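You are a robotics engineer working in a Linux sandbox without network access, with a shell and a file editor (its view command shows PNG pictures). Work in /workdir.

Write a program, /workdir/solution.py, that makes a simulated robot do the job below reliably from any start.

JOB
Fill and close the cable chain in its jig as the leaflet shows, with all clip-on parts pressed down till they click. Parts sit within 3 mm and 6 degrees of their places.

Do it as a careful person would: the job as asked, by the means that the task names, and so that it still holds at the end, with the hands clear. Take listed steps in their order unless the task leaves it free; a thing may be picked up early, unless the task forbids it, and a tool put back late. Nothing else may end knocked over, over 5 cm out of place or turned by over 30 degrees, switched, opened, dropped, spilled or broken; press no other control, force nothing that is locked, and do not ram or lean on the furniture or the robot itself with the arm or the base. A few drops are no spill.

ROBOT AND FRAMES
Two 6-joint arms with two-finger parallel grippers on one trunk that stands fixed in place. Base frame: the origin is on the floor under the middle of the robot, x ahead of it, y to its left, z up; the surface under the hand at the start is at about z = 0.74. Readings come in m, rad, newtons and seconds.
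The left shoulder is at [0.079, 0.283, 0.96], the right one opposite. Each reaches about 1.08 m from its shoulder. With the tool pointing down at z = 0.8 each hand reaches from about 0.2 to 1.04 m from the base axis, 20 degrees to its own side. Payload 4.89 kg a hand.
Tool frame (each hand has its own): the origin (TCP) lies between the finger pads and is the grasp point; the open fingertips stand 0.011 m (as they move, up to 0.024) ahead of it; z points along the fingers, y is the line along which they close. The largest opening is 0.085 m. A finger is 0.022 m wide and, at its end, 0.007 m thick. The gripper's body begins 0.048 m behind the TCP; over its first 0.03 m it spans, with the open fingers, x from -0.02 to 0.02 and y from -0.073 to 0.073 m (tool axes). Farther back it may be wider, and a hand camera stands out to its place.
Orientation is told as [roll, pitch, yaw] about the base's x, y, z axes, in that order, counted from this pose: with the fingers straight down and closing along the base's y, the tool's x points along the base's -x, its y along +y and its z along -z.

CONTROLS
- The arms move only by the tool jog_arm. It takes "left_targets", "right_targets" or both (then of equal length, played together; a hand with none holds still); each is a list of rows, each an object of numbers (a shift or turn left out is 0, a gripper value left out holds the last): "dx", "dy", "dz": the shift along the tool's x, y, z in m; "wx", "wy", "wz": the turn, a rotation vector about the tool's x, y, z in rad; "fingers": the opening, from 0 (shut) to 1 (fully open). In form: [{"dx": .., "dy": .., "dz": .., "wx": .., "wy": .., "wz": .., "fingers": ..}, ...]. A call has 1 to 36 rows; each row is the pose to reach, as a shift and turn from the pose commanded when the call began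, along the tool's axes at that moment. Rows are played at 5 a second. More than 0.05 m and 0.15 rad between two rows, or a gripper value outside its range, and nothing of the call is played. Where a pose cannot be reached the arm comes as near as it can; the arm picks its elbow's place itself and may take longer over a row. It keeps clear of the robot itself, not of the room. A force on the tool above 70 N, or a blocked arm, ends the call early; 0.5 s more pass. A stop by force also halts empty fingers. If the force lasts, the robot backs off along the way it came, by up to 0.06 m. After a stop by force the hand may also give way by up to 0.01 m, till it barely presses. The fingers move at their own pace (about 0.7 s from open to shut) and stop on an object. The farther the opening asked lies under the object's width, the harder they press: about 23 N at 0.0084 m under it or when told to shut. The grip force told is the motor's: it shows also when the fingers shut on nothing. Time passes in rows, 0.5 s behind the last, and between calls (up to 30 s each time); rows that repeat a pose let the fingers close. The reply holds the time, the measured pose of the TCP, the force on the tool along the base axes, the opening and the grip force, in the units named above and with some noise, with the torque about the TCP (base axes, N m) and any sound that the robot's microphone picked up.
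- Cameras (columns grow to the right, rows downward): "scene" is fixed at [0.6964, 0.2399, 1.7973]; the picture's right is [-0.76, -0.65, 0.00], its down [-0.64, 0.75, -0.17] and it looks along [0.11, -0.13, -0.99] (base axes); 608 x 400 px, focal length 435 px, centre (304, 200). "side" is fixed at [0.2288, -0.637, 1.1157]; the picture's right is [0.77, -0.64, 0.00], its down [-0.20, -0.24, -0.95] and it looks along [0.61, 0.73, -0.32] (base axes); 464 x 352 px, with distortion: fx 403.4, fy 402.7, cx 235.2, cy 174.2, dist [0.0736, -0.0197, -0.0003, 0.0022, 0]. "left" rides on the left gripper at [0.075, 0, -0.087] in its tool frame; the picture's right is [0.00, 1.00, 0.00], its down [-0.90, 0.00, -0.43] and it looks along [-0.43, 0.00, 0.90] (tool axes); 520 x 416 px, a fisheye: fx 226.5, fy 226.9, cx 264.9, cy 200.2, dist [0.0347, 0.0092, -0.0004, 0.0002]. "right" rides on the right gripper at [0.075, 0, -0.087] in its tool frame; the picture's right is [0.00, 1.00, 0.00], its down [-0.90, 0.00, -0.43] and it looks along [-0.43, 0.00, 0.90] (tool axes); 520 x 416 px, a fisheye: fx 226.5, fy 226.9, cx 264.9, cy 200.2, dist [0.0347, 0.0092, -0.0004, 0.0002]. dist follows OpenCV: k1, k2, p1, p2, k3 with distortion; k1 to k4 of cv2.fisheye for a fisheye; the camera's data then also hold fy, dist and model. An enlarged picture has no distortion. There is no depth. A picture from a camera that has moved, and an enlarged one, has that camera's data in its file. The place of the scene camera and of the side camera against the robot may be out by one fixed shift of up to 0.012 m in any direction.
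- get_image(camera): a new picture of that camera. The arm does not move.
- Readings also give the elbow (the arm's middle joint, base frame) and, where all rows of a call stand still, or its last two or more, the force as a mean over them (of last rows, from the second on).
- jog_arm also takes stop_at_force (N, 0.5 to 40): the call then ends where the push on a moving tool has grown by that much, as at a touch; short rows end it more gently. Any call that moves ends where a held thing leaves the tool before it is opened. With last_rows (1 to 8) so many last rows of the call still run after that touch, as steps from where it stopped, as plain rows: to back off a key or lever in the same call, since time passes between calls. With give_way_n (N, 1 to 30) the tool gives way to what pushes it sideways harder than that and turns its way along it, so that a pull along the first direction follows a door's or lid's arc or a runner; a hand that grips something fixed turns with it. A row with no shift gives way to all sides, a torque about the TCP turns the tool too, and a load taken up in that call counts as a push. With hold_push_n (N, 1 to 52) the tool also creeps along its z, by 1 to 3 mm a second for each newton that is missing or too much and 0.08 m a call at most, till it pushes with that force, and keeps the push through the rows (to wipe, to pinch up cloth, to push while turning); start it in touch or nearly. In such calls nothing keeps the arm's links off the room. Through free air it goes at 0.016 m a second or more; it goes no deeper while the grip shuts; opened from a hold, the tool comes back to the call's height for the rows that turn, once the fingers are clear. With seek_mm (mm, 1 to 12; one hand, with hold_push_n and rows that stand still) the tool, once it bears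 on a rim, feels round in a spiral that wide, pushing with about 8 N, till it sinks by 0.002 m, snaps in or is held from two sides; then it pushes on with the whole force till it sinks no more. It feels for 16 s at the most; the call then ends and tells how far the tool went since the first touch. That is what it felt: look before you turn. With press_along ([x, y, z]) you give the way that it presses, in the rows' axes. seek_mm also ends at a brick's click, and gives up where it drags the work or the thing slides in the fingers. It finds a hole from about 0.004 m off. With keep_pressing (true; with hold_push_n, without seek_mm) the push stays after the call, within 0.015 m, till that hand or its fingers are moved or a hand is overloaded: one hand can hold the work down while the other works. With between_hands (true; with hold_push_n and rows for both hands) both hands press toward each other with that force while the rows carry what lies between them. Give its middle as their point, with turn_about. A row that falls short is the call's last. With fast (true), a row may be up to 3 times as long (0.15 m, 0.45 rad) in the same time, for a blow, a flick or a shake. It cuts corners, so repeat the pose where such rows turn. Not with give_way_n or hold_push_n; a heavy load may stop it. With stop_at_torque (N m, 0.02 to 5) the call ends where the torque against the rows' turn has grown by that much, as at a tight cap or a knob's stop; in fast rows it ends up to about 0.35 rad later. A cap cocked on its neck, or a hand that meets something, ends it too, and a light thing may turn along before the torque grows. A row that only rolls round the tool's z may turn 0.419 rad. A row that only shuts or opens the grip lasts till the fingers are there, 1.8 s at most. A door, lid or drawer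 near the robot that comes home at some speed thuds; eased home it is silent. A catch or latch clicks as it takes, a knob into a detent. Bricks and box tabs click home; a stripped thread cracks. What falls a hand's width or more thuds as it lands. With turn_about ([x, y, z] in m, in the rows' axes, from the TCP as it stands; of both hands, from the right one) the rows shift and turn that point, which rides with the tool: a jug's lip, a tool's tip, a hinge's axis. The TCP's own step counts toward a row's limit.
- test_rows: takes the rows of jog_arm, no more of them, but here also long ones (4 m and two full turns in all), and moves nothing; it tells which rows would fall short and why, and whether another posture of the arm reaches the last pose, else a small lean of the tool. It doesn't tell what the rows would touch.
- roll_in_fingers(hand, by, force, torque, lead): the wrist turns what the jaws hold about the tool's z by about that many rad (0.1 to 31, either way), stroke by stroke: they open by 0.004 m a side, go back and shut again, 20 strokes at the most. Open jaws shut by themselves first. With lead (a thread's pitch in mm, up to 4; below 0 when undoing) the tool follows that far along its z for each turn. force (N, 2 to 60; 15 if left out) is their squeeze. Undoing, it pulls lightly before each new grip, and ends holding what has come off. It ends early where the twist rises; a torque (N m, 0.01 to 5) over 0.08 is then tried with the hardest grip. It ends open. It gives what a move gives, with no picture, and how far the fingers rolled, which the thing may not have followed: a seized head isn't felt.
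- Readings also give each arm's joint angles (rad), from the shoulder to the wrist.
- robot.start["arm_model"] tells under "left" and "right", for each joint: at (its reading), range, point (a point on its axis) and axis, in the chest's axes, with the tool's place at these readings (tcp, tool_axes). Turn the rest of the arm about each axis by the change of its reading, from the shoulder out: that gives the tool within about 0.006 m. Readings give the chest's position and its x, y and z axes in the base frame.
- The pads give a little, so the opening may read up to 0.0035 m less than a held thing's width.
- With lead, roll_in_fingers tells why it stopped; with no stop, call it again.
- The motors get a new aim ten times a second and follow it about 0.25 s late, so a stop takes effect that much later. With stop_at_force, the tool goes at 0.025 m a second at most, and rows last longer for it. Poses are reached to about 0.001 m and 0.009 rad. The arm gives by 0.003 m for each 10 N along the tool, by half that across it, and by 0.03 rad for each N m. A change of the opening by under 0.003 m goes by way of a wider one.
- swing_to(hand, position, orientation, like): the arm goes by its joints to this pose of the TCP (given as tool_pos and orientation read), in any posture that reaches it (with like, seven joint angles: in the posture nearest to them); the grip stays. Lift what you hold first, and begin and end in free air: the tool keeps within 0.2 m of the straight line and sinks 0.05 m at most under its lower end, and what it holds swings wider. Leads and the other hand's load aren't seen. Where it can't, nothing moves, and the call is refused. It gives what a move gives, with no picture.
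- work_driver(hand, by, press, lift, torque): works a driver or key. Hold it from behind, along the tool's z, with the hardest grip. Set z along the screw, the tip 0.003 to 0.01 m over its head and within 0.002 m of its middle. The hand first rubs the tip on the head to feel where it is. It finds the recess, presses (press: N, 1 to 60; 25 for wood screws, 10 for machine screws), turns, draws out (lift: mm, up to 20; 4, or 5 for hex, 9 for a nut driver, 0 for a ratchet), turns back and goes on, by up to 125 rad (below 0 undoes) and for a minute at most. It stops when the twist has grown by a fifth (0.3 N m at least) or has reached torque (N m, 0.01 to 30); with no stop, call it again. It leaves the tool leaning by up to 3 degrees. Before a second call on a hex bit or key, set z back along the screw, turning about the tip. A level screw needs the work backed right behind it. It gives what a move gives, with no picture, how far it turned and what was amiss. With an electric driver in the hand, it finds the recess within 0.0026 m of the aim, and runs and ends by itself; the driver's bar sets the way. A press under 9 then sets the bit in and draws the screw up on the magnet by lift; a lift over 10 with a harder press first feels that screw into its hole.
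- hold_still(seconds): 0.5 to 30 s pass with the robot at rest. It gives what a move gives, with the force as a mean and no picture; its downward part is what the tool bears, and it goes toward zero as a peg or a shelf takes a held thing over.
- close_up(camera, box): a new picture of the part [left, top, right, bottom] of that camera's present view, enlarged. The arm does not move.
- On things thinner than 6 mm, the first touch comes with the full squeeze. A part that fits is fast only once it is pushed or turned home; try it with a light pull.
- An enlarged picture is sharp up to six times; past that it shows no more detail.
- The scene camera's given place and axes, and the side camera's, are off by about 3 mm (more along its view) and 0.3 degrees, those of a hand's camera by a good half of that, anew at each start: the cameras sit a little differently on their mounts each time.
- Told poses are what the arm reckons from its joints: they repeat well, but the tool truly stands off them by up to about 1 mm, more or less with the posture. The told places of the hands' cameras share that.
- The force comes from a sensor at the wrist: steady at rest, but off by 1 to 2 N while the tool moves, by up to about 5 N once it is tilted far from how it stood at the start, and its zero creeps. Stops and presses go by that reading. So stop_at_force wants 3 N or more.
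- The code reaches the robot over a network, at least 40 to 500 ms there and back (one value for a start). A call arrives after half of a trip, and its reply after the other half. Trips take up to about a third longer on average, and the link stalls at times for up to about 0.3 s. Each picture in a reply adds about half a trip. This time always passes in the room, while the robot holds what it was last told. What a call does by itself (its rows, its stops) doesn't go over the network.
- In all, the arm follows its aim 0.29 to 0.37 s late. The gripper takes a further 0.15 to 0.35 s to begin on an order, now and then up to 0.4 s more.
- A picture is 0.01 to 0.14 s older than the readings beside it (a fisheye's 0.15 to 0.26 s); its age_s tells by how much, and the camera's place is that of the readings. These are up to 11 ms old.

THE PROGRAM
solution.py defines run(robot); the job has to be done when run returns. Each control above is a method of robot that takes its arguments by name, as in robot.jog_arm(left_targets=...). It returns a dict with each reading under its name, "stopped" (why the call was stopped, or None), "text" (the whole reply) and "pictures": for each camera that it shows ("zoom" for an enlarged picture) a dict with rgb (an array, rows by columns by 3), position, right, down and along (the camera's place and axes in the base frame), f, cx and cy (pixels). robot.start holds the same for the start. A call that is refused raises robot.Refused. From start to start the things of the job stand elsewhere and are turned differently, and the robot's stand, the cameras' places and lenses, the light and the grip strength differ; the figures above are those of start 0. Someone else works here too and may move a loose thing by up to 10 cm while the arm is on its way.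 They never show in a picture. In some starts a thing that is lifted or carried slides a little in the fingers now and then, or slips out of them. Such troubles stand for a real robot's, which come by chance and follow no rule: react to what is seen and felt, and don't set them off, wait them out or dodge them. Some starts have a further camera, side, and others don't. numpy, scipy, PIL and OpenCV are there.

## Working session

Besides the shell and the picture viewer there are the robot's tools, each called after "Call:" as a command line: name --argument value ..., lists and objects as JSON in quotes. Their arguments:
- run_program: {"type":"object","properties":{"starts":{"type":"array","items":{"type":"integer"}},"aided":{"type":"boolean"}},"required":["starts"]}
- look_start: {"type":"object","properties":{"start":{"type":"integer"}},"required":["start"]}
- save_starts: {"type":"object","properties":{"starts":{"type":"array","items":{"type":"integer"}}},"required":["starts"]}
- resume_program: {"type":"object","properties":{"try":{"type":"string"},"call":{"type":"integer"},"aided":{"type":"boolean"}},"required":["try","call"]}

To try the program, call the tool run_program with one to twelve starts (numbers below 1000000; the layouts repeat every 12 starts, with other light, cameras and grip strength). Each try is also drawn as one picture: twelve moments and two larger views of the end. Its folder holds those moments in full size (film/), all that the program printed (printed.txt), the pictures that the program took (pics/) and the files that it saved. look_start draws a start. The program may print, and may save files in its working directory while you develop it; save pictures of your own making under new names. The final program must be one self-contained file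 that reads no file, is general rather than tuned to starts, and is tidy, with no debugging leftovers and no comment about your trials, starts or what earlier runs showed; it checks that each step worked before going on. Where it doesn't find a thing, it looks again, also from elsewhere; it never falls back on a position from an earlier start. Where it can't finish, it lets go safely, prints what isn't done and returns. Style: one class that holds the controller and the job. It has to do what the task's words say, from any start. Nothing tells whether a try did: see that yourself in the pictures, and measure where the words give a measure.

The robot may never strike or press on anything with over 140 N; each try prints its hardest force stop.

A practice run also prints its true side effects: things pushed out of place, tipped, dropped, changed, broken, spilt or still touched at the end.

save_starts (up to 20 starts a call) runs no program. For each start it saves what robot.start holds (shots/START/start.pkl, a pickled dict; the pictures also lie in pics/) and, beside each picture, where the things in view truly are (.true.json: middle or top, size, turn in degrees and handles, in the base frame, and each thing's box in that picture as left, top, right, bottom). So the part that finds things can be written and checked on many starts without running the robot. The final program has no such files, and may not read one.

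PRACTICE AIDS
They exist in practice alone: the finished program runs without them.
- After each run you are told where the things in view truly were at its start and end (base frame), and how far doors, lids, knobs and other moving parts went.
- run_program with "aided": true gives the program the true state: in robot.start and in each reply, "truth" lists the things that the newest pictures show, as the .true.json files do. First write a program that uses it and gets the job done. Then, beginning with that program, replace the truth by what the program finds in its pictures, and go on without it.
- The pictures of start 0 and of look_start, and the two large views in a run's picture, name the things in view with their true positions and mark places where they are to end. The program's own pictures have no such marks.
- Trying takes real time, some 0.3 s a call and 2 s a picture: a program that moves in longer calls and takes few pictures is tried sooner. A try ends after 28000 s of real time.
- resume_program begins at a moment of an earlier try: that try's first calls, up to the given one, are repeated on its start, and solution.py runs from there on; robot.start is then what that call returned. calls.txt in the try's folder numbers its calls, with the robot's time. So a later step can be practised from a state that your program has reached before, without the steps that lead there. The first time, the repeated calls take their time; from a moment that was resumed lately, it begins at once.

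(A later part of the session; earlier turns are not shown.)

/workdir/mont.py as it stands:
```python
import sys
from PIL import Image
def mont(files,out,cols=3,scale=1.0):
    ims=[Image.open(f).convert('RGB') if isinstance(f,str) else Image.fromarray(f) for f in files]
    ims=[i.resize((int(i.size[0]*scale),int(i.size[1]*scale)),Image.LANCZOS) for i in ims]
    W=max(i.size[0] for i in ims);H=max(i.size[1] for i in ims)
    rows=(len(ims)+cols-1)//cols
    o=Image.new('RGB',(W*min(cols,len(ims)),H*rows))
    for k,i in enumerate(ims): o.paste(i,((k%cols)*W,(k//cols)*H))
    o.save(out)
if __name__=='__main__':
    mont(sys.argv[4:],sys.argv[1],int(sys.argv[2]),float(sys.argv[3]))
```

```bash
cd /workdir && sed -n 1,420p src/f_job.py
```

```text
# ---------------------------------------------------------------- the controller and the job

TAKE_PLAYS = (12, 7, 3.5)  # how much wider than a part the fingers open, the roomiest first
PUT_PLAYS = (5, 3.5)
LOCAL = (3, 3, 1.0, 0.004, 0.004, 0.008)
IN_HAND = (2.5, 0.4, 2.5, 0.015, 0.06, 0.015)
SEEK = [(0, 0), (0, 0.7), (0, -0.7), (1, 0), (-1, 0), (0, 1.5), (0, -1.5)]


class ChainFitter:
    """Drives both arms through the leaflet's steps. A step that goes wrong raises RuntimeError and is tried anew."""

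    def __init__(self, robot):
        self.robot = robot
        self.readings = start = robot.start
        self.shoulders = {hand: 1000 * (np.array(start["arm_model"][hand]["point"][0]) @ np.array(start["chest axes"])
                                        + start["chest position"]) for hand in HANDS}
        self.mounts = {camera: pose() for camera in ("scene", *HANDS)}
        self.things = [Record(kind=kind, shape=SHAPES[kind], pose=None, loose=kind not in FIXTURES, checked=False,
                              false_spots=[]) for kind in (*FIXTURES, *(kind for step in STEPS for kind, _ in step))]
        self.chain = self.things[0]
        self.held = dict.fromkeys(HANDS)
        self.clicked = False

    # ---- what is known

    def tool(self, hand):
        turn = Rotation.from_euler("xyz", self.readings[hand + "_orientation"]).as_rotvec()
        return pose(1000 * np.array(self.readings[hand + "_tool_pos"]), turn) @ FINGERS_DOWN

    def opening(self, hand):
        return 1000 * self.readings[hand + "_width"]

    def gripper(self, hand, with_camera=True):
        return thing(hand_shape(round(self.opening(hand)), with_camera), self.tool(hand))

    def others(self, *left_out):
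        """The things whose places are known, without those named and those in a hand."""
        left_out += tuple(hold.part for hold in self.held.values() if hold)
        return [item for item in self.things if item.pose is not None and not any(item is out for out in left_out)]

    def ceiling(self):
        """The level over which hands and parts travel."""
        tops = [highest(item) for item in self.others() if item.kind != "leaflet"]
        return max([TABLE + 52, *tops]) + 28

    def place(self, item, frame):
        """Note a thing's pose, and the poses that follow from it."""
        if item is self.chain:
            for fixed in self.things[:3]:
                fixed.pose = frame
        if item.kind == "tray" and item.pose is None:
            parts = [part for part in self.things if part.kind in ("separator", "comb")]
            for part, (_, spot) in zip(parts, TRAY_SPOTS):
                part.pose = frame @ spot if part.pose is None else part.pose
        item.pose = frame

    # ---- moving

    def jog(self, hand, rows, **options):
        """Play rows; tells whether they ran to their end."""
        self.readings = self.robot.jog_arm(**{hand + "_targets": rows}, **options)
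        sounds = [text for text in self.readings["text"].splitlines() if text.startswith("heard")]
        self.clicked |= any("snap" in sound or "click" in sound for sound in sounds)
        hold = self.held[hand]
        if hold:
            hold.part.pose = self.tool(hand) @ inv(hold.grip)
            if self.opening(hand) < 1.2 or "left the tool" in (self.readings["stopped"] or ""):
                self.held[hand] = None
                hold.part.pose = raised(hold.part.pose, TABLE - lowest(hold.part))
                raise RuntimeError(f"the {hold.part.kind} slipped out of the fingers")
        return not self.readings["stopped"]

    def follow(self, hand, path, **options):
        start, path = self.tool(hand), path + path[-1:]
        for first in range(0, len(path), 36):
            steps = [inv(start) @ frame for frame in path[first:first + 36]]
            rows = [dict(zip(("dx", "dy", "dz", "wx", "wy", "wz"), np.r_[step[:3, 3] / 1000, turn_of(step)].tolist()))
                    for step in steps]
            if not self.jog(hand, rows, **options):
                return False
            start = start @ steps[-1]
        return True

    def creep(self, hand, force, *legs):
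        """Go through the legs, each a goal and a step, till that force is felt; tells whether the way was free."""
        path = [self.tool(hand)]
        for goal, step in legs:
            path += line(path[-1], goal, step)
        return self.follow(hand, path[1:], stop_at_force=force)

    def set_fingers(self, hand, opening):
        row = {"fingers": min(1.0, float(opening) / FULL_OPENING)}
        for _ in range(3):
            if self.jog(hand, [row, row]):
                return

    def travel(self, hand, goal):
        """Bring a hand to the goal or, where that lies among the things, straight above it."""
        if not self.held[OTHER[hand]] and not np.allclose(goal, self.parking(hand)):
            self.park(OTHER[hand])
        outline, hold = self.gripper(hand).shape.corners, self.held[hand]
        if hold:
            outline = np.vstack([outline, apply(inv(hold.grip), hold.part.shape.corners)])
        for _ in range(2):
            over = sweep(self.shoulders[hand], self.tool(hand), goal, outline, self.ceiling())
            if self.follow(hand, line(self.tool(hand), over[0], 20) + over):
                return
        raise RuntimeError(f"the {hand} arm was stopped on its way: {self.readings['stopped']}")

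    def parking(self, hand):
        return pose((450, 550 * SIDE[hand], 1000)) @ FINGERS_DOWN

    def park(self, hand):
        if length(turn_of(inv(self.tool(hand)) @ self.parking(hand))) > 0.1 or length(
                self.tool(hand)[:3, 3] - self.parking(hand)[:3, 3]) > 20:
            self.travel(hand, self.parking(hand))

    # ---- looking

    def view_of(self, camera, picture):
        hands = [self.gripper(hand, with_camera=False) for hand in HANDS]
        return make_view(picture, camera_pose(picture) @ self.mounts[camera], hands)

    def look(self, camera, point, radius):
        """An enlarged view of what lies within the radius round a point."""
        lens = self.robot.start["pictures"][camera]
        size = np.array(lens["rgb"].shape[1::-1])
        if camera == "scene":
            local = apply(inv(camera_pose(lens) @ self.mounts[camera]), point)
            centre, half = local[:2] / local[2], radius / local[2] * size / size[1]
        else:
            local = apply(inv(self.tool(camera) @ CAMERA), point)
            centre = unit(local[:2]) * np.arctan2(length(local[:2]), local[2])
            half = np.full(2, np.arctan2(radius, length(local)))
        centre = np.clip(lens["f"] * centre + (lens["cx"], lens["cy"]), 0, size)
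        corners = np.clip([centre - lens["f"] * half, centre + lens["f"] * half], 0, size).round().astype(int)
        return self.view_of(camera, self.robot.close_up(camera=camera, box=corners.ravel().tolist())["pictures"]["zoom"])

    def go_and_look(self, point, radius, earlier=(), item=None):
        """Take a hand's camera to where it sees the point well, from another side than the earlier views."""
        distance = max(240, 1.7 * radius)
        tools = np.array([pose(point, lean) @ FINGERS_DOWN @ pose(-distance * Z, 0.1 * Y) @ pose(-CAMERA[:3, 3])
                          for lean in grid(span(0.9, 0.15), span(0.9, 0.15), [0])])
        eyes = (tools @ CAMERA)[:, :3, 3]
        costs = np.array([0 if lowest(thing(hand_shape(FULL_OPENING), tool)) > self.ceiling() else 50.0 for tool in tools])
        for view in earlier:
            costs += 8 * ramp(length(unit(eyes - point) - unit(view.eye - point)), 0.62, 0)
        if item:
            marks = apply(item.pose, inner_points(item.shape))
            near = [other for other in self.others(item) if gap(item, [other], 40) < 40]
            costs += [3 * (1 - in_sight(marks, eye, near).mean()) for eye in eyes]
        costs = np.array([costs + 0.5 * posture(self.shoulders[hand], tools).strain
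                          + length(tools[:, :3, 3] - self.tool(hand)[:3, 3]) / 600 for hand in HANDS])
        if not np.isfinite(costs.min()):
            raise RuntimeError("no hand can look there")
        side, index = np.unravel_index(costs.argmin(), costs.shape)
        self.travel(HANDS[side], tools[index])
        view = self.look(HANDS[side], point, radius)
        view.camera = HANDS[side]
        return view

    def two_views(self, point, radius, earlier=(), item=None):
        first = self.go_and_look(point, radius, earlier, item)
        return [first, self.go_and_look(point, radius, [first], item)]

    def calibrate(self, hand):
        """Learn how the camera sits on its mount from where it sees the open pads."""
        self.set_fingers(hand, FULL_OPENING)
        self.park(hand)
        pads = thing(make_shape(pad_solids(self.opening(hand))), self.tool(hand))
        view = self.look(hand, pads.pose[:3, 3], 61)
        view.hands = []
        seen = fit(pads, [view], [], 4, (3, 3, 3, 0.003, 0.003, 0.003))
        self.mounts[hand] = inv(view.pose) @ pads.pose @ inv(seen) @ view.pose

    def overviews(self):
        """Wide views of the table: first the scene camera's, then ones from the hands."""
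        for hand in HANDS:
            self.park(hand)
        yield "scene", self.view_of("scene", self.robot.get_image(camera="scene")["pictures"]["scene"])
        for y in (450, 150, -150, -450):
            view = self.go_and_look(np.array([830, y, TABLE]), 280)
            yield view.camera, view

    def survey(self, wanted, tumbled=False):
        """Search the table for the wanted things; those not found stay without a pose."""
        table = grid(np.arange(590, 1110, 2.5), span(720, 2.5), [TABLE])
        for camera, wide in self.overviews():
            for item in sorted(wanted, key=lambda item: SEARCH_ORDER.index(item.kind)):
                if item.pose is not None:
                    continue
                spots, known, best = table, self.others(), Record(quality=0.0)
                cables = [middle(other) for other in known if other.kind in CABLE_RADIUS]
                if item.kind == "cable rack" and cables:
                    spots = spots[length(spots - np.median(cables, axis=0)) < 40]
                for false_spot in item.false_spots:
                    spots = spots[length(spots - false_spot) > 35]
                for spot in likely_spots(item, wide, known, spots, tumbled):
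                    view = self.look(camera, spot, item.shape.radius + 50)
                    best = max(best, match(item, [view], known, spot, 20, tumbled), key=lambda found: found.quality)
                    if best.quality > 0.75:
                        break
                if best.quality > 0.5:
                    self.place(item, best.pose)
            if all(item.pose is not None for item in wanted):
                return

    def find_chain(self):
        """Find the chain, measure it from close by, and set the scene camera right by it."""
        self.survey([self.chain])
        if self.chain.pose is None:
            raise RuntimeError("the chain is nowhere to be seen")
        if self.chain.pose[1, 0] > 0:
            self.place(self.chain, self.chain.pose @ turned(PI * Z))
        from_above, rough = self.look("scene", middle(self.chain), 190), thing(self.chain.shape, self.chain.pose)
        views = self.two_views(middle(self.chain), 185)
        found = match(self.chain, views, [], middle(self.chain), 24, False)
        if found.quality < 0.4:
            raise RuntimeError("the chain does not look as the leaflet shows it")
        self.place(self.chain, min(variants("chain", found.pose), key=lambda frame: frame[1, 0]))
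        seen = fit(rough, [from_above], [], 6, (10, 10, 10, 0.004, 0.004, 0.01))
        self.mounts["scene"] = inv(from_above.pose) @ self.chain.pose @ inv(seen) @ from_above.pose

    def inspect(self, part, reach, earlier=()):
        """Measure a part and its neighbours from two sides. Tells whether it was within reach of its noted place."""
        centre = middle(part)
        views = self.views = self.two_views(centre, max(100, part.shape.radius + reach), earlier, part)
        for other in self.others(part):
            in_view = length(middle(other) - centre) < 85 or other.shape.radius > 100
            if not other.checked and other.kind in SEARCH_ORDER[1:] and in_view and gap(part, [other], 55) < 55:
                if other.loose and other.shape.radius < 100:
                    found = match(other, views, self.others(other, part), middle(other), 10, False)
                else:
                    found = refit(other, views, self.others(other), 5, FLAT)
                if found.quality > 0.55:
                    other.pose, other.checked = found.pose, other.loose
        found = match(part, views, self.others(part), centre, reach, True)
        part.checked = found.quality > 0.55
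        if part.checked:
            part.pose = found.pose
        return part.checked

    def locate(self, part):
        """Find a part exactly: where it was last seen, then round about, then all over the table."""
        if part.pose is not None and (self.inspect(part, 20) or self.inspect(part, 110, self.views)):
            return
        for _ in range(3):
            part.pose = None
            self.survey([part], tumbled=True)
            if part.pose is None:
                break
            if self.inspect(part, 25) or self.inspect(part, 25, self.views):
                return
            part.false_spots.append(middle(part))
        part.pose, part.false_spots = None, []
        raise RuntimeError(f"the {part.kind} is nowhere to be seen")

    # ---- handling

    def close_on(self, part, way):
        self.set_fingers(way.hand, 0)
        if not max(1.2, way.width - 3) < self.opening(way.hand) < way.width + 2:
            self.set_fingers(way.hand, way.opening)
            raise RuntimeError(f"the fingers did not close on the {part.kind} as they should")
        self.held[way.hand] = Record(part=part, grip=way.grip, opening=way.opening)

    def take(self, part, way):
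        hand = way.hand
        self.travel(hand, way.tool)
        self.set_fingers(hand, way.opening)
        if not self.creep(hand, 6, (raised(way.tool, 24), 5)):
            raise RuntimeError(f"something is in the way above the {part.kind}")
        view = self.look(hand, apply(way.tool, 20 * Z), min(part.shape.radius + 25, 90))
        seen = refit(part, [view], self.others(part), 3, (1, 1, 0.3, 0.003, 0.003, 0.01), frame=way.pose)
        if seen.quality < 0.35:
            raise RuntimeError(f"the {part.kind} is no longer where it was")
        tool = seen.pose @ way.grip
        self.creep(hand, 5, (raised(tool, 22), 1), (raised(tool, 5), 4), (tool, 1.3))
        if self.tool(hand)[2, 3] > tool[2, 3] + 2.5:
            raise RuntimeError(f"the fingers met something on their way down to the {part.kind}")
        self.close_on(part, way)
        if not self.creep(hand, 15, (raised(self.tool(hand), 16), 4)):
            raise RuntimeError(f"the {part.kind} does not come free")

    def release(self, hand, opening):
        self.held[hand] = None
        self.set_fingers(hand, opening)

    def withdraw(self, hand):
        self.creep(hand, 25, (raised(self.tool(hand), 24), 5))

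    def check_hold(self, hand):
        """See how the part really lies in the fingers. Returns the view."""
        hold, tool = self.held[hand], self.tool(hand)
        view = self.look(hand, apply(tool, 45 * Z), 100)
        seen = refit(hold.part, [view], self.others(), 3, IN_HAND, tool[:3, :3])
        hold.part.pose, hold.grip = seen.pose, inv(seen.pose) @ tool
        return view

    def hand_over(self, part, plan):
        giver, taker = plan.take.hand, plan.put.hand
        self.travel(giver, plan.meeting @ plan.take.grip)
        views = [self.check_hold(giver)]
        self.set_fingers(taker, plan.put.width + 8)
        self.travel(taker, part.pose @ plan.put.grip @ pose(-90 * Z))
        self.creep(taker, 8, (part.pose @ plan.put.grip @ pose(-32 * Z), 5))
        views = [self.look(hand, middle(part), part.shape.radius + 20) for hand in HANDS]
        part.pose = refit(part, views, [], 4, FREE).pose
        self.held[giver].grip = inv(part.pose) @ self.tool(giver)
        tool = part.pose @ plan.put.grip
        try:
            if not self.creep(taker, 6, (tool @ pose(-28 * Z), 1.5), (tool, 3)):
                raise RuntimeError(f"the second hand did not get at the {part.kind}")
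            self.close_on(part, plan.put)
            self.release(giver, plan.take.width + 8)
        finally:
            for hand in (taker, giver):
                if not self.held[hand]:
                    self.follow(hand, line(self.tool(hand), self.tool(hand) @ pose(-90 * Z), 8))
        self.park(giver)

    def set_down(self, part, way):
        hand = way.hand
        self.travel(hand, way.tool)
        self.check_hold(hand)
        tool = way.pose @ self.held[hand].grip
        self.creep(hand, 3.5, (raised(tool, 40), 5), (raised(tool, 5), 5), (raised(tool, -3), 0.8))
        self.release(hand, way.width + 10)
        self.withdraw(hand)

    def insert(self, part, way, seat):
        """Lower a held part into its seat and press it home; where it meets a rim, try a little aside."""
        hand, hold = way.hand, self.held[way.hand]
        goal = self.chain.pose @ seat
        bodies = [thing(part.shape, goal), thing(hand_shape(way.opening), goal @ hold.grip)]
        hover = clear_height(bodies, self.others(), 0.8) + 8
        self.travel(hand, way.tool)
        self.creep(hand, 5, (raised(goal, hover + 2) @ hold.grip, 5))
        self.clicked = False
        for aside in SEEK:
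            for _ in range(3):
                view = self.check_hold(hand)
                chain = refit(self.chain, [view], [part, *self.others(self.chain)], 3, LOCAL)
                goal = chain.pose @ pose((*aside, 0)) @ seat
                error = apply(goal, part.shape.corners) - apply(part.pose, part.shape.corners)
                if length(error[:, :2]).max() < 1.5:
                    break
                self.creep(hand, 5, (raised(goal, hover) @ hold.grip, 1.5))
            tool = goal @ hold.grip
            if part.kind in CABLE_RADIUS:
                free = clear_height([thing(hand_shape(way.opening), tool)], self.others(), 1.0)
                self.creep(hand, 4, (raised(tool, hover - 3), 1), (raised(tool, free), 2))
                if part.pose[2, 3] < goal[2, 3] + free + 3:
                    return
            else:
                self.creep(hand, 5, (raised(tool, hover - 3), 1), (raised(tool, -8), 1.3))
                if self.clicked or self.tool(hand)[2, 3] < tool[2, 3] + 2.0:
                    if not self.clicked:
                        self.creep(hand, 10, (raised(self.tool(hand), -9), 1))
                    return
            self.creep(hand, 20, (raised(tool, hover + 2), 4))
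        raise RuntimeError(f"the {part.kind} does not go into its seat")

    def poke(self, part, tools, direction, depth, force):
        """With shut fingers in the easiest of those poses, push that deep in the direction, up to the force."""
        obstacles, best = self.others(), Record(cost=np.inf)
        for hand in HANDS:
            for tool, strain in zip(tools, posture(self.shoulders[hand], np.array(tools)).strain):
                strain += length(tool[:3, 3] - self.tool(hand)[:3, 3]) / 600
                if strain < best.cost:
                    room = min(gap(thing(hand_shape(0), pose(-5 * direction) @ tool), obstacles, 4),
                               gap(thing(hand_shape(0), tool), self.others(part), 4))
                    if room > 1 and strain - 0.3 * room + 1.2 < best.cost:
                        best = Record(cost=strain - 0.3 * room + 1.2, hand=hand, tool=tool)
        if best.cost == np.inf:
            raise RuntimeError(f"no fingertip gets at the {part.kind}")
        before = pose(-5 * direction) @ best.tool
        self.travel(best.hand, before)
        self.set_fingers(best.hand, 0)
        if self.creep(best.hand, 5, (before, 5)):
            self.creep(best.hand, force, (pose(depth * direction) @ best.tool, 1))
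            self.creep(best.hand, 25, (pose(-3 * direction) @ self.tool(best.hand), 2))
        self.withdraw(best.hand)

    def press_home(self, part):
        point, tip = apply(part.pose, PRESS_POINTS[part.kind]), tip_lead(0)
        tools = [pose(point) @ turned(turn_of(self.chain.pose)) @ turned(yaw * Z) @ FINGERS_DOWN @ turned(lean * Y)
                 @ pose((11 * np.sign(lean), 0, -tip)) for yaw in np.arange(12) * PI / 6 for lean in span(0.75, 0.15)]
        self.poke(part, tools, -Z, 16, 14)

    def push_along(self, cable, seat):
        """Push the end of a cable that sticks out till the cable lies evenly in the chain."""
        off = (inv(self.chain.pose) @ cable.pose)[:3, 3]
        way = np.sign(off[0])
        point = (way * (CABLE_HALF + 11) + off[0], off[1], seat[2, 3] - 2)
        tools = [self.chain.pose @ pose(point, lean * X) @ turned(yaw * Z) @ FINGERS_DOWN @ pose(-tip_lead(0) * Z)
                 for yaw in (0, PI) for lean in span(0.6, 0.1)]
        self.poke(cable, tools, -way * self.chain.pose[:3, 0], abs(off[0]), 6)

    def let_go(self):
        """Put whatever is still held on a free spot of the table."""
        for hand, hold in self.held.items():
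            if hold and self.creep(hand, 15, (raised(self.tool(hand), 45), 5)):
                frames = [pose(self.free_spot(hold.part), yaw * Z) @ self.levelled(hold.part) for yaw in span(3, 0.3)]
                strains = posture(self.shoulders[hand], np.array(frames) @ hold.grip).strain
                frame = frames[np.argmin(strains + abs(span(3, 0.3)))]
                self.set_down(hold.part, Record(hand=hand, pose=frame, tool=frame @ hold.grip, width=self.opening(hand)))
            elif hold:
                self.release(hand, self.opening(hand) + 4)

    # ---- planning

    def free_spot(self, part):
        """A clear place on the table in front of the jig, where both hands reach."""
        spots = apply(self.chain.pose, grid(span(400, 20), (-120, -140, -160, -180, -200), [-PLATE]))
        points = np.vstack([apply(item.pose, item.shape.points[::5]) for item in self.others(part)])
        room = np.array([length(points[:, :2] - spot[:2]).min() for spot in spots])
        return spots[np.argmax(np.minimum(room, part.shape.radius + 30) - 0.06 * abs(spots[:, 1]))]
```

```bash
cd /workdir && sed -n 420,900p src/f_job.py; cat harness.py look.py build.py
```

```text
    def levelled(self, part):
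        """The part as it would rest on the side that now faces down, about the origin."""
        axes = np.vstack([part.pose[:3, :3].T, -part.pose[:3, :3].T])
        return resting(part.shape, turned(turn_between(axes[axes[:, 2].argmax()], Z)) @ part.pose)

    def site(self, part, frames, plays):
        return site(self.shoulders, part.kind, frames, self.others(part), plays)

    def plan_seating(self, part, here, seats):
        """The fingers fit only into the middle lane; the outer cables are let go just above theirs."""
        lifts = (0,) if part.kind not in CABLE_RADIUS else (39, 46) if seats[0][1, 3] else (0, 39, 46)
        for lift in lifts:
            plan = plan_carry(here, self.site(part, [raised(self.chain.pose @ seat, lift) for seat in seats], PUT_PLAYS))
            if plan:
                plan.seat = inv(self.chain.pose) @ raised(plan.put.pose, -lift)
                return plan
        return None

    def plan_resting(self, part, here):
        """A way to stand the part upright on a free spot or, failing that, to bring it there as it lies."""
        spot, upright = self.free_spot(part), resting(part.shape, self.chain.pose @ dict(sum(STEPS, []))[part.kind])
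        yaws = (0,) if part.kind in CABLE_RADIUS else span(0.8, 0.4)
        there = self.site(part, [pose(spot, yaw * Z) @ upright for yaw in yaws], TAKE_PLAYS)
        as_it_lies = [pose(spot, yaw * Z) @ self.levelled(part) for yaw in yaws]
        return (plan_carry(here, there) or plan_handover(self.shoulders, here, there, spot, self.ceiling())
                or plan_carry(here, self.site(part, as_it_lies, TAKE_PLAYS)))

    def put_aside(self, part, plan):
        if not plan:
            raise RuntimeError(f"no hand can get a hold of the {part.kind}")
        self.take(part, plan.take)
        if plan.meeting is not None:
            self.hand_over(part, plan)
        self.set_down(part, plan.put)

    def clear_away(self, part):
        self.locate(part)
        self.put_aside(part, self.plan_resting(part, self.site(part, [part.pose], TAKE_PLAYS)))

    # ---- the job

    def misfit(self, part, seat):
        """How far a part lies off a seat: the shift of its middle along the chain's axes, and the angle."""
        frame = inv(self.chain.pose) @ part.pose
        angle = min(length(turn_of(inv(seat) @ variant)) for variant in variants(part.kind, frame))
        return apply(frame, part.shape.middle) - apply(seat, part.shape.middle), angle

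    def advance(self, part, seats):
        """Look at a part and do the next thing that it needs. Returns the number of its seat once it is home."""
        self.locate(part)
        number = int(np.argmin([length(self.misfit(part, seat)[0]) for seat in seats]))
        shift, angle = self.misfit(part, seats[number])
        if part.kind in CABLE_RADIUS:
            if length(shift[1:]) < 4 and angle < 0.07:
                if abs(shift[0]) < 1.3:
                    return number
                return self.push_along(part, seats[number])
        elif length(shift[:2]) < 2.5 and shift[2] < 8 and angle < 0.2:
            if length(shift) < 2.5 and angle < 0.09 and (part.clicked or part.pressed):
                return number
            if not part.pressed:
                self.clicked = False
                self.press_home(part)
                part.clicked, part.pressed = part.clicked or self.clicked, True
                return None
        here = self.site(part, [part.pose], TAKE_PLAYS)
        plan = self.plan_seating(part, here, seats)
        places = [thing(part.shape, self.chain.pose @ seat) for seat in ([plan.seat] if plan else seats)]
        for other in self.others(part):
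            if other.loose and gap(other, places, 12) < (3 if plan else 12):
                return self.clear_away(other)
        part.clicked = part.pressed = False
        if not plan:
            return self.put_aside(part, self.plan_resting(part, here))
        self.take(part, plan.take)
        self.insert(part, plan.put, plan.seat)
        self.release(plan.put.hand, plan.put.opening)
        self.withdraw(plan.put.hand)
        part.clicked = self.clicked
        return None

    def fit_one(self, kind, seats):
        """Bring one part of that kind home, and return the number of the seat it took."""
        parts = [item for item in self.things if item.kind == kind and item.loose]
        part = max(parts, key=lambda item: -1 if item.pose is None else abs(middle(item)[1]))
        part.clicked = part.pressed = False
        for _ in range(12):
            try:
                self.let_go()
                number = self.advance(part, seats)
                if number is not None:
                    part.loose = False
                    part.pose = part.pose if kind in CABLE_RADIUS else self.chain.pose @ seats[number]
                    return number
            except (RuntimeError, self.robot.Refused) as trouble:
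                print(f"Trying again: {trouble}.")
        raise RuntimeError(f"the {kind} could not be fitted")

    def run(self):
        steps = [list(step) for step in STEPS]
        try:
            for hand in HANDS:
                self.calibrate(hand)
            self.find_chain()
            self.survey([item for item in self.things if item.pose is None])
            for step in steps:
                while step:
                    kind = step[0][0]
                    del step[self.fit_one(kind, [seat for other, seat in step if other == kind])]
            print("The chain is filled and closed.")
        except (RuntimeError, self.robot.Refused) as trouble:
            print(f"Stopped: {trouble}. Not fitted: {', '.join(kind for step in steps for kind, _ in step)}.")
        for finish in (self.let_go, *(partial(self.park, hand) for hand in HANDS)):
            with suppress(RuntimeError, self.robot.Refused):
                finish()


def run(robot):
    ChainFitter(robot).run()
import os; os.environ['OMP_NUM_THREADS']='1'
import sys; sys.path.insert(0,'/workdir')
from dbg import *
import core, traceback
cv2.setNumThreads(1)
NAMES={'strain relief comb':'comb','orange cable length':'orange cable','green cable length':'green cable','grey cable length':'grey cable','black end bracket':'black bracket','blue end bracket':'blue bracket'}
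def f1(a):return '['+' '.join(f'{x:.1f}' for x in a)+']'
def sh(T):return f1(T[:3,3])+f1(Rotation.from_matrix(T[:3,:3]).as_euler('xyz',degrees=True))
class Counter:
    def __init__(s,r):s.r=r;s.n=0;s.start=r.start;s.Refused=r.Refused
    def __getattr__(s,k):
        def f(**kw):
            s.n+=1;return getattr(s.r,k)(**kw)
        return f
class Dev(ChainFitter):
    def __init__(s,robot,state=None):
        robot=Counter(robot);now=robot.start
        if state:
            st=pickle.load(open(state,'rb'));robot.start=pickle.load(open(os.path.dirname(state)+'/start.pkl','rb'));robot.n=st['n']
        super().__init__(robot);s.readings=now;s.nv=0;s.t0=time.time();s.depth=0
        os.makedirs('v',exist_ok=True);os.makedirs('s',exist_ok=True);pickle.dump(dict(robot.start),open('s/start.pkl','wb'))
        if state:
            s.mounts=st['mounts'];s.readings=st['readings']
            for t,d in zip(s.things,st['things']):vars(t).update(d)
        m0,r0=core.match,core.refit
        def match(item,views,known,centre,reach,tumbled,*a,**k):
            s.depth+=1;t=time.process_time();r=m0(item,views,known,centre,reach,tumbled,*a,**k);s.depth-=1
            s.note('match',item,views,known,r,dict(centre=centre,reach=reach,tumbled=tumbled),f'{time.process_time()-t:.0f}s');return r
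        def refit(item,views,known,reach,slack,axes=np.eye(3),frame=None):
            r=r0(item,views,known,reach,slack,axes,frame)
            if not s.depth:
                p=item.pose if frame is None else frame
                s.note('refit',item,views,known,r,dict(reach=reach,slack=slack,axes=axes,frame=p),'moved '+f1((middle(r)-apply(p,r.shape.middle))@axes)+f1(np.degrees(turn_of(r.pose@inv(p)))@axes))
            return r
        core.match,core.refit=match,refit
    def truth(s,kind,c):
        T=[t for t in s.readings.get('truth') or [] if NAMES.get(t['name'],t['name'])==kind]
        if not T:return ''
        t=min(T,key=lambda t:length(1000*np.array(t['centre'])-c));e=c-1000*np.array(t['centre'])
        return f"ERR {f1(e)} yaw {t['yaw']} tilt {t['tilt']}" if length(e)<40 else 'ERR?'
    def note(s,what,item,views,known,r,args,extra):
        s.nn=getattr(s,'nn',0)+1
        pickle.dump(dict(what=what,kind=item.kind,views=[v.id for v in views],known=[(k.kind,k.pose) for k in known],pose=r.pose,args=args),open(f'v/f{s.nn}.pkl','wb'))
        print(f"      {what}#{s.nn} {item.kind} q{r.quality:.2f} m{r.merit:.0f} {sh(r.pose)} {extra}",s.truth(item.kind,middle(r)))
    def view_of(s,camera,picture):
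        v=super().view_of(camera,picture);v.id=s.robot.n
        pickle.dump(dict(jpg=cv2.imencode('.jpg',picture['rgb'],[1,95,cv2.IMWRITE_JPEG_SAMPLING_FACTOR,cv2.IMWRITE_JPEG_SAMPLING_FACTOR_444])[1],f=picture['f'],cx=picture['cx'],cy=picture['cy'],pose=v.pose,hands=[(s.opening(h),s.tool(h)) for h in HANDS]),open(f'v/{v.id}.pkl','wb'))
        return v
    def jog(s,hand,rows,**o):
        try:return super().jog(hand,rows,**o)
        finally:
            r=s.readings;ex=[x for x in r['text'].split('\n') if not x.startswith(('left_','right_','chest','t:')) and 'joints allow' not in x]
            ex=[('FORCE' if 'changed by as much' in x else x[:150]) for x in ex]
            if ex:print(f"      c{s.robot.n} {hand} {sh(s.tool(hand)@FINGERS_DOWN)} F{f1(r[hand+'_ft_force'])} w{s.opening(hand):.1f}",o or '',*ex)
    def save(s):
        pickle.dump(dict(n=s.robot.n,mounts=s.mounts,readings={k:v for k,v in s.readings.items() if k!='pictures'},things=[{k:v for k,v in vars(t).items() if k!='shape'} for t in s.things]),open(f's/{s.robot.n}.pkl','wb'))
    def misfit(s,part,seat):
        r=super().misfit(part,seat)
        if length(r[0])<15 and getattr(s,'lm',None)!=f1(r[0]):s.lm=f1(r[0]);print('    MISFIT',part.kind,f1(r[0]),f'{np.degrees(r[1]):.1f}')
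        return r
def wrap(name,ind):
    def f(s,*a,**k):
        def d(x):
            if hasattr(x,'kind'):return x.kind
            if hasattr(x,'opening'):return f"{x.hand} cost {x.cost:.1f}+{x.hold:.1f} w{x.width}/{x.opening} tilt {np.degrees(np.arccos(min(1,-x.tool[2,2]))):.0f} tip{f1(apply(x.grip,tip_lead(x.width)*Z))}"
            return x if isinstance(x,(str,int)) else ''
        if name in('fit_one','advance'):s.save()
        print(' '*ind+name,*map(d,a),f"c{s.robot.n} t{s.readings['t']:.0f} real{time.time()-s.t0:.0f} cpu{time.process_time():.0f}" if ind<=1 else f'c{s.robot.n}')
        r=getattr(ChainFitter,name)(s,*a,**k)
        if name=='close_on':print('      width',round(s.opening(a[1].hand),1),f1(s.readings[a[1].hand+'_ft_force']))
        if name=='insert':print('      ended at',sh(inv(a[2])@inv(s.chain.pose)@a[0].pose),'clicked',s.clicked)
        return r
    if hasattr(ChainFitter,name):setattr(Dev,name,f)
for n,i in dict(fit_one=0,find_chain=0,survey=1,advance=2,take=3,insert=3,set_down=3,hand_over=3,press_home=3,push_along=3,clear_away=3,close_on=4).items():wrap(n,i)
def start(robot,state=None):
    sys.stdout=open('log.txt','w',buffering=1)
    return Dev(robot,state)
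def run(robot):
    try:start(robot).run()
    except Exception:print(traceback.format_exc());raise
# usage: look.py rundir fitnumbers...  (prefix v for a plain view)
from harness import *
import glob
def lv(d,i):
    p=pickle.load(open(f'{d}/v/{i}.pkl','rb'));p['rgb']=cv2.imdecode(p['jpg'],1)
    return make_view(p,p['pose'],[thing(hand_shape(round(o),False),T) for o,T in p['hands']])
def lf(d,n):
    f=Record(**pickle.load(open(f'{d}/v/f{n}.pkl','rb')))
    f.views=[lv(d,i) for i in f.views];f.known=[Record(kind=k,shape=SHAPES[k],pose=p) for k,p in f.known];f.item=Record(kind=f.kind,shape=SHAPES[f.kind],pose=f.pose);return f
def rd(a):return a if '/' in a else 'runs/%03d_start%s'%(int(a.split(':')[0]),a.split(':')[1])
if __name__=='__main__':
    ims=[]
    for n in sys.argv[1:]:
        if ':' in n or '/' in n:d=rd(n)
        elif n[0]=='v':ims.append(overlay(lv(d,n[1:]),[],[],1))
        else:
            f=lf(d,n.strip('ka'))
            for v in f.views:
                im=overlay(v,[f.item]+(f.known if 'k' in n else []),f.known,2,crop=None if n[-1] in 'ka' else 400)
                im=cv2.resize(im,(400,400*im.shape[0]//im.shape[1]),interpolation=cv2.INTER_AREA);cv2.putText(im,d.split('start')[-1]+' #'+n,(3,14),0,.5,(0,0,255),1);ims.append(im)
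    mont(ims,'pics/a.png',4,1)
import glob
open('/workdir/core.py','w').write(''.join(open(f).read() for f in sorted(glob.glob('/workdir/src/*.py'))))
```

```bash
cd /workdir && ls -t | head -20; cat solution.py; cat dbg.py; ls runs | tail -20
```

```text
runs
t.py
solution.py
__pycache__
core.py
look.py
harness.py
plantest.py
b.txt
a.txt
src
pics
E0.npy
dbg.py
build.py
lib.py
kin.py
view.py
mont.py
import sys; sys.path.insert(0,'/workdir')
from harness import *
def run(robot):
    c=start(robot)
    for h in HANDS:c.calibrate(h);print(h,sh(c.mounts[h]))
    c.find_chain();tray=c.things[3];c.survey([tray])
    L=[]
    for h,name,p in(('left','tray',apply(tray.pose,(-68,0,20))),('left','chain',apply(c.chain.pose,(-60,0,20))),('right','chain',apply(c.chain.pose,(60,0,20)))):
        for lx,ly,yaw in((0,-.15,0),(.55,-.15,0),(-.55,-.15,0),(0,-.7,0),(0,.3,0),(0,-.3,1.5),(.5,-.4,1.5),(-.5,-.4,1.5),(0,-.3,-1.5),(.5,-.4,-1.5),(-.5,-.4,-1.5)):
            T=pose(p,(lx,ly,0))@turned(yaw*Z)@FINGERS_DOWN@pose(-240*Z,0.1*Y)@pose(-CAMERA[:3,3])
            if np.isfinite(posture(c.shoulders[h],T).strain):
                c.travel(h,T);v=c.look(h,p,100);L.append((h,name,p,(lx,ly,yaw),v.id))
    pickle.dump((L,c.chain.pose,tray.pose,c.mounts),open('L.pkl','wb'))
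import sys; sys.path.insert(0,'/workdir')
from core import *
import lib, json, pickle, time
from mont import mont
np.set_printoptions(precision=2,suppress=True,linewidth=170)
def overlay(v,items,blockers=(),s=2,g=0.7,crop=None):
    im=cv2.resize((255*(np.clip(v.rgb,0,255)/255)**g).astype(np.uint8),None,fx=s,fy=s,interpolation=cv2.INTER_CUBIC)
    allp=[]
    for it in items:
        e=seen_edges(v,it,[b for b in blockers if b is not it]);allp.append(e.pixels)
        for p,o in zip((e.pixels+0.5)*s-0.5,e.outline):
            cv2.circle(im,tuple(int(x) for x in np.round(p*8)),6,(255,0,0) if o else (0,255,255),-1,cv2.LINE_AA,3)
    if crop:
        p=(allp[0]+.5)*s
        if len(p)==0:p=np.array([[0,0],im.shape[1::-1]])
        c=(p.min(0)+p.max(0))/2;r=np.ptp(p,axis=0).max()*0.6+10
        im=cv2.resize(cv2.getRectSubPix(im,(int(2*r),int(2*r)),tuple(map(float,c))),(crop,crop),interpolation=cv2.INTER_AREA if 2*r>crop else cv2.INTER_CUBIC)
    return im
def show(T):
    return f"{T[:3,3].round(1)} {Rotation.from_matrix(T[:3,:3]).as_euler('xyz',degrees=True).round(1)}"
def lview(path,E=np.eye(4)):
    c=lib.load(path);return make_view(c,camera_pose(c)@E,[])
def tool(c,h):
    T=pose(1000*np.array(c[h+'_pose'][0]));T[:3,:3]=lib.rpy2R(c[h+'_pose'][1]);return T
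003_start0
004_start0
005_start0
006_start0
007_start0
007_start1
007_start10
007_start11
007_start2
007_start3
007_start4
007_start5
007_start6
007_start7
007_start8
007_start9
008_start0
009_start0
010_start0
010_start11
```

```bash
cd /workdir && cat t.py; ls runs/010_start0; ls runs/010_start0/pics | head -8; cat runs/010_start0/pics/$(ls runs/010_start0/pics | grep json | sed -n 8p); cat start0/pics/000_left.json; tail -5 runs/010_start0/calls.txt; du -sh runs; df -h /workdir | tail -1
```

```text
from look import *
for a in sys.argv[1:]:
    d=rd(a);L,ch,tr,M=pickle.load(open(d+'/L.pkl','rb'));print(a,sh(ch),[sh(M[h]) for h in HANDS])
    seps=make_shape([apply(s,x) for k,s in TRAY_SPOTS[:6] for x in separator_solids()])
    for mode in('cam','tcp'):
      R={}
      for h,name,p,par,i in L:
        v=lv(d,i);it=thing(SHAPES['chain'],ch) if name=='chain' else thing(seps,tr)
        T=fit(it,[v],[],3,(5,5,5,.02,.02,.02));T=fit(thing(it.shape,T),[v],[],1,(5,5,5,.02,.02,.02))
        C=v.pose if mode=='cam' else v.hands[HANDS.index(h)].pose@CAMERA@M[h]
        q=apply(C@inv(v.pose)@T@inv(it.pose),p);A=(v.hands[HANDS.index(h)].pose@turned(-.1*Y))[:3,:3]
        R.setdefault((h,name),[]).append((A,(q-p)@A))
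        if a==sys.argv[1] and mode=='cam':print('  ',h,name,par,f1((q-p)@A),f1(1000*turn_of(T@inv(it.pose))@A))
      for k,r in R.items():
        A=np.vstack([np.c_[x.T,np.eye(3)] for x,_ in r]);b=np.concatenate([e for _,e in r]);w=np.tile([1,1,.3],len(r))
        s=np.linalg.lstsq(A*w[:,None],b*w,rcond=None)[0];print(' ',mode,k,len(r),'world',f1(s[:3]),'mount',f1(s[3:]),'rms',(b-A@s).reshape(-1,3).std(0))
L.pkl
calls.txt
film
film.png
log.txt
pics
printed.txt
s
solution.py
v
000_left.json
000_left.png
000_right.json
000_right.png
000_scene.json
000_scene.png
000_side.json
000_side.png
{"position": [0.6964, 0.2399, 1.7973], "right": [-0.7578, -0.6525, 0.0], "down": [-0.6427, 0.7465, -0.1721], "along": [0.1123, -0.1304, -0.9851], "f": 1000.9, "cx": 345.4, "cy": 236.8, "age_s": 0.039}{"position": [0.509, 0.3564, 1.1188], "right": [0.0018, 1.0, 0.0014], "down": [0.9026, -0.0022, 0.4305], "along": [0.4305, 0.0005, -0.9026], "f": 226.5, "cx": 264.9, "cy": 200.2, "fy": 226.9, "dist": [0.0347, 0.0092, -0.0004, 0.0002], "model": "fisheye", "age_s": 0.248}68 128.7 s close_up
69 131.2 s jog_arm
70 131.3 s close_up
71 134.8 s jog_arm
72 134.8 s close_up
382M	runs
/dev/vda        252G  1.8G   80G   3% /
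```

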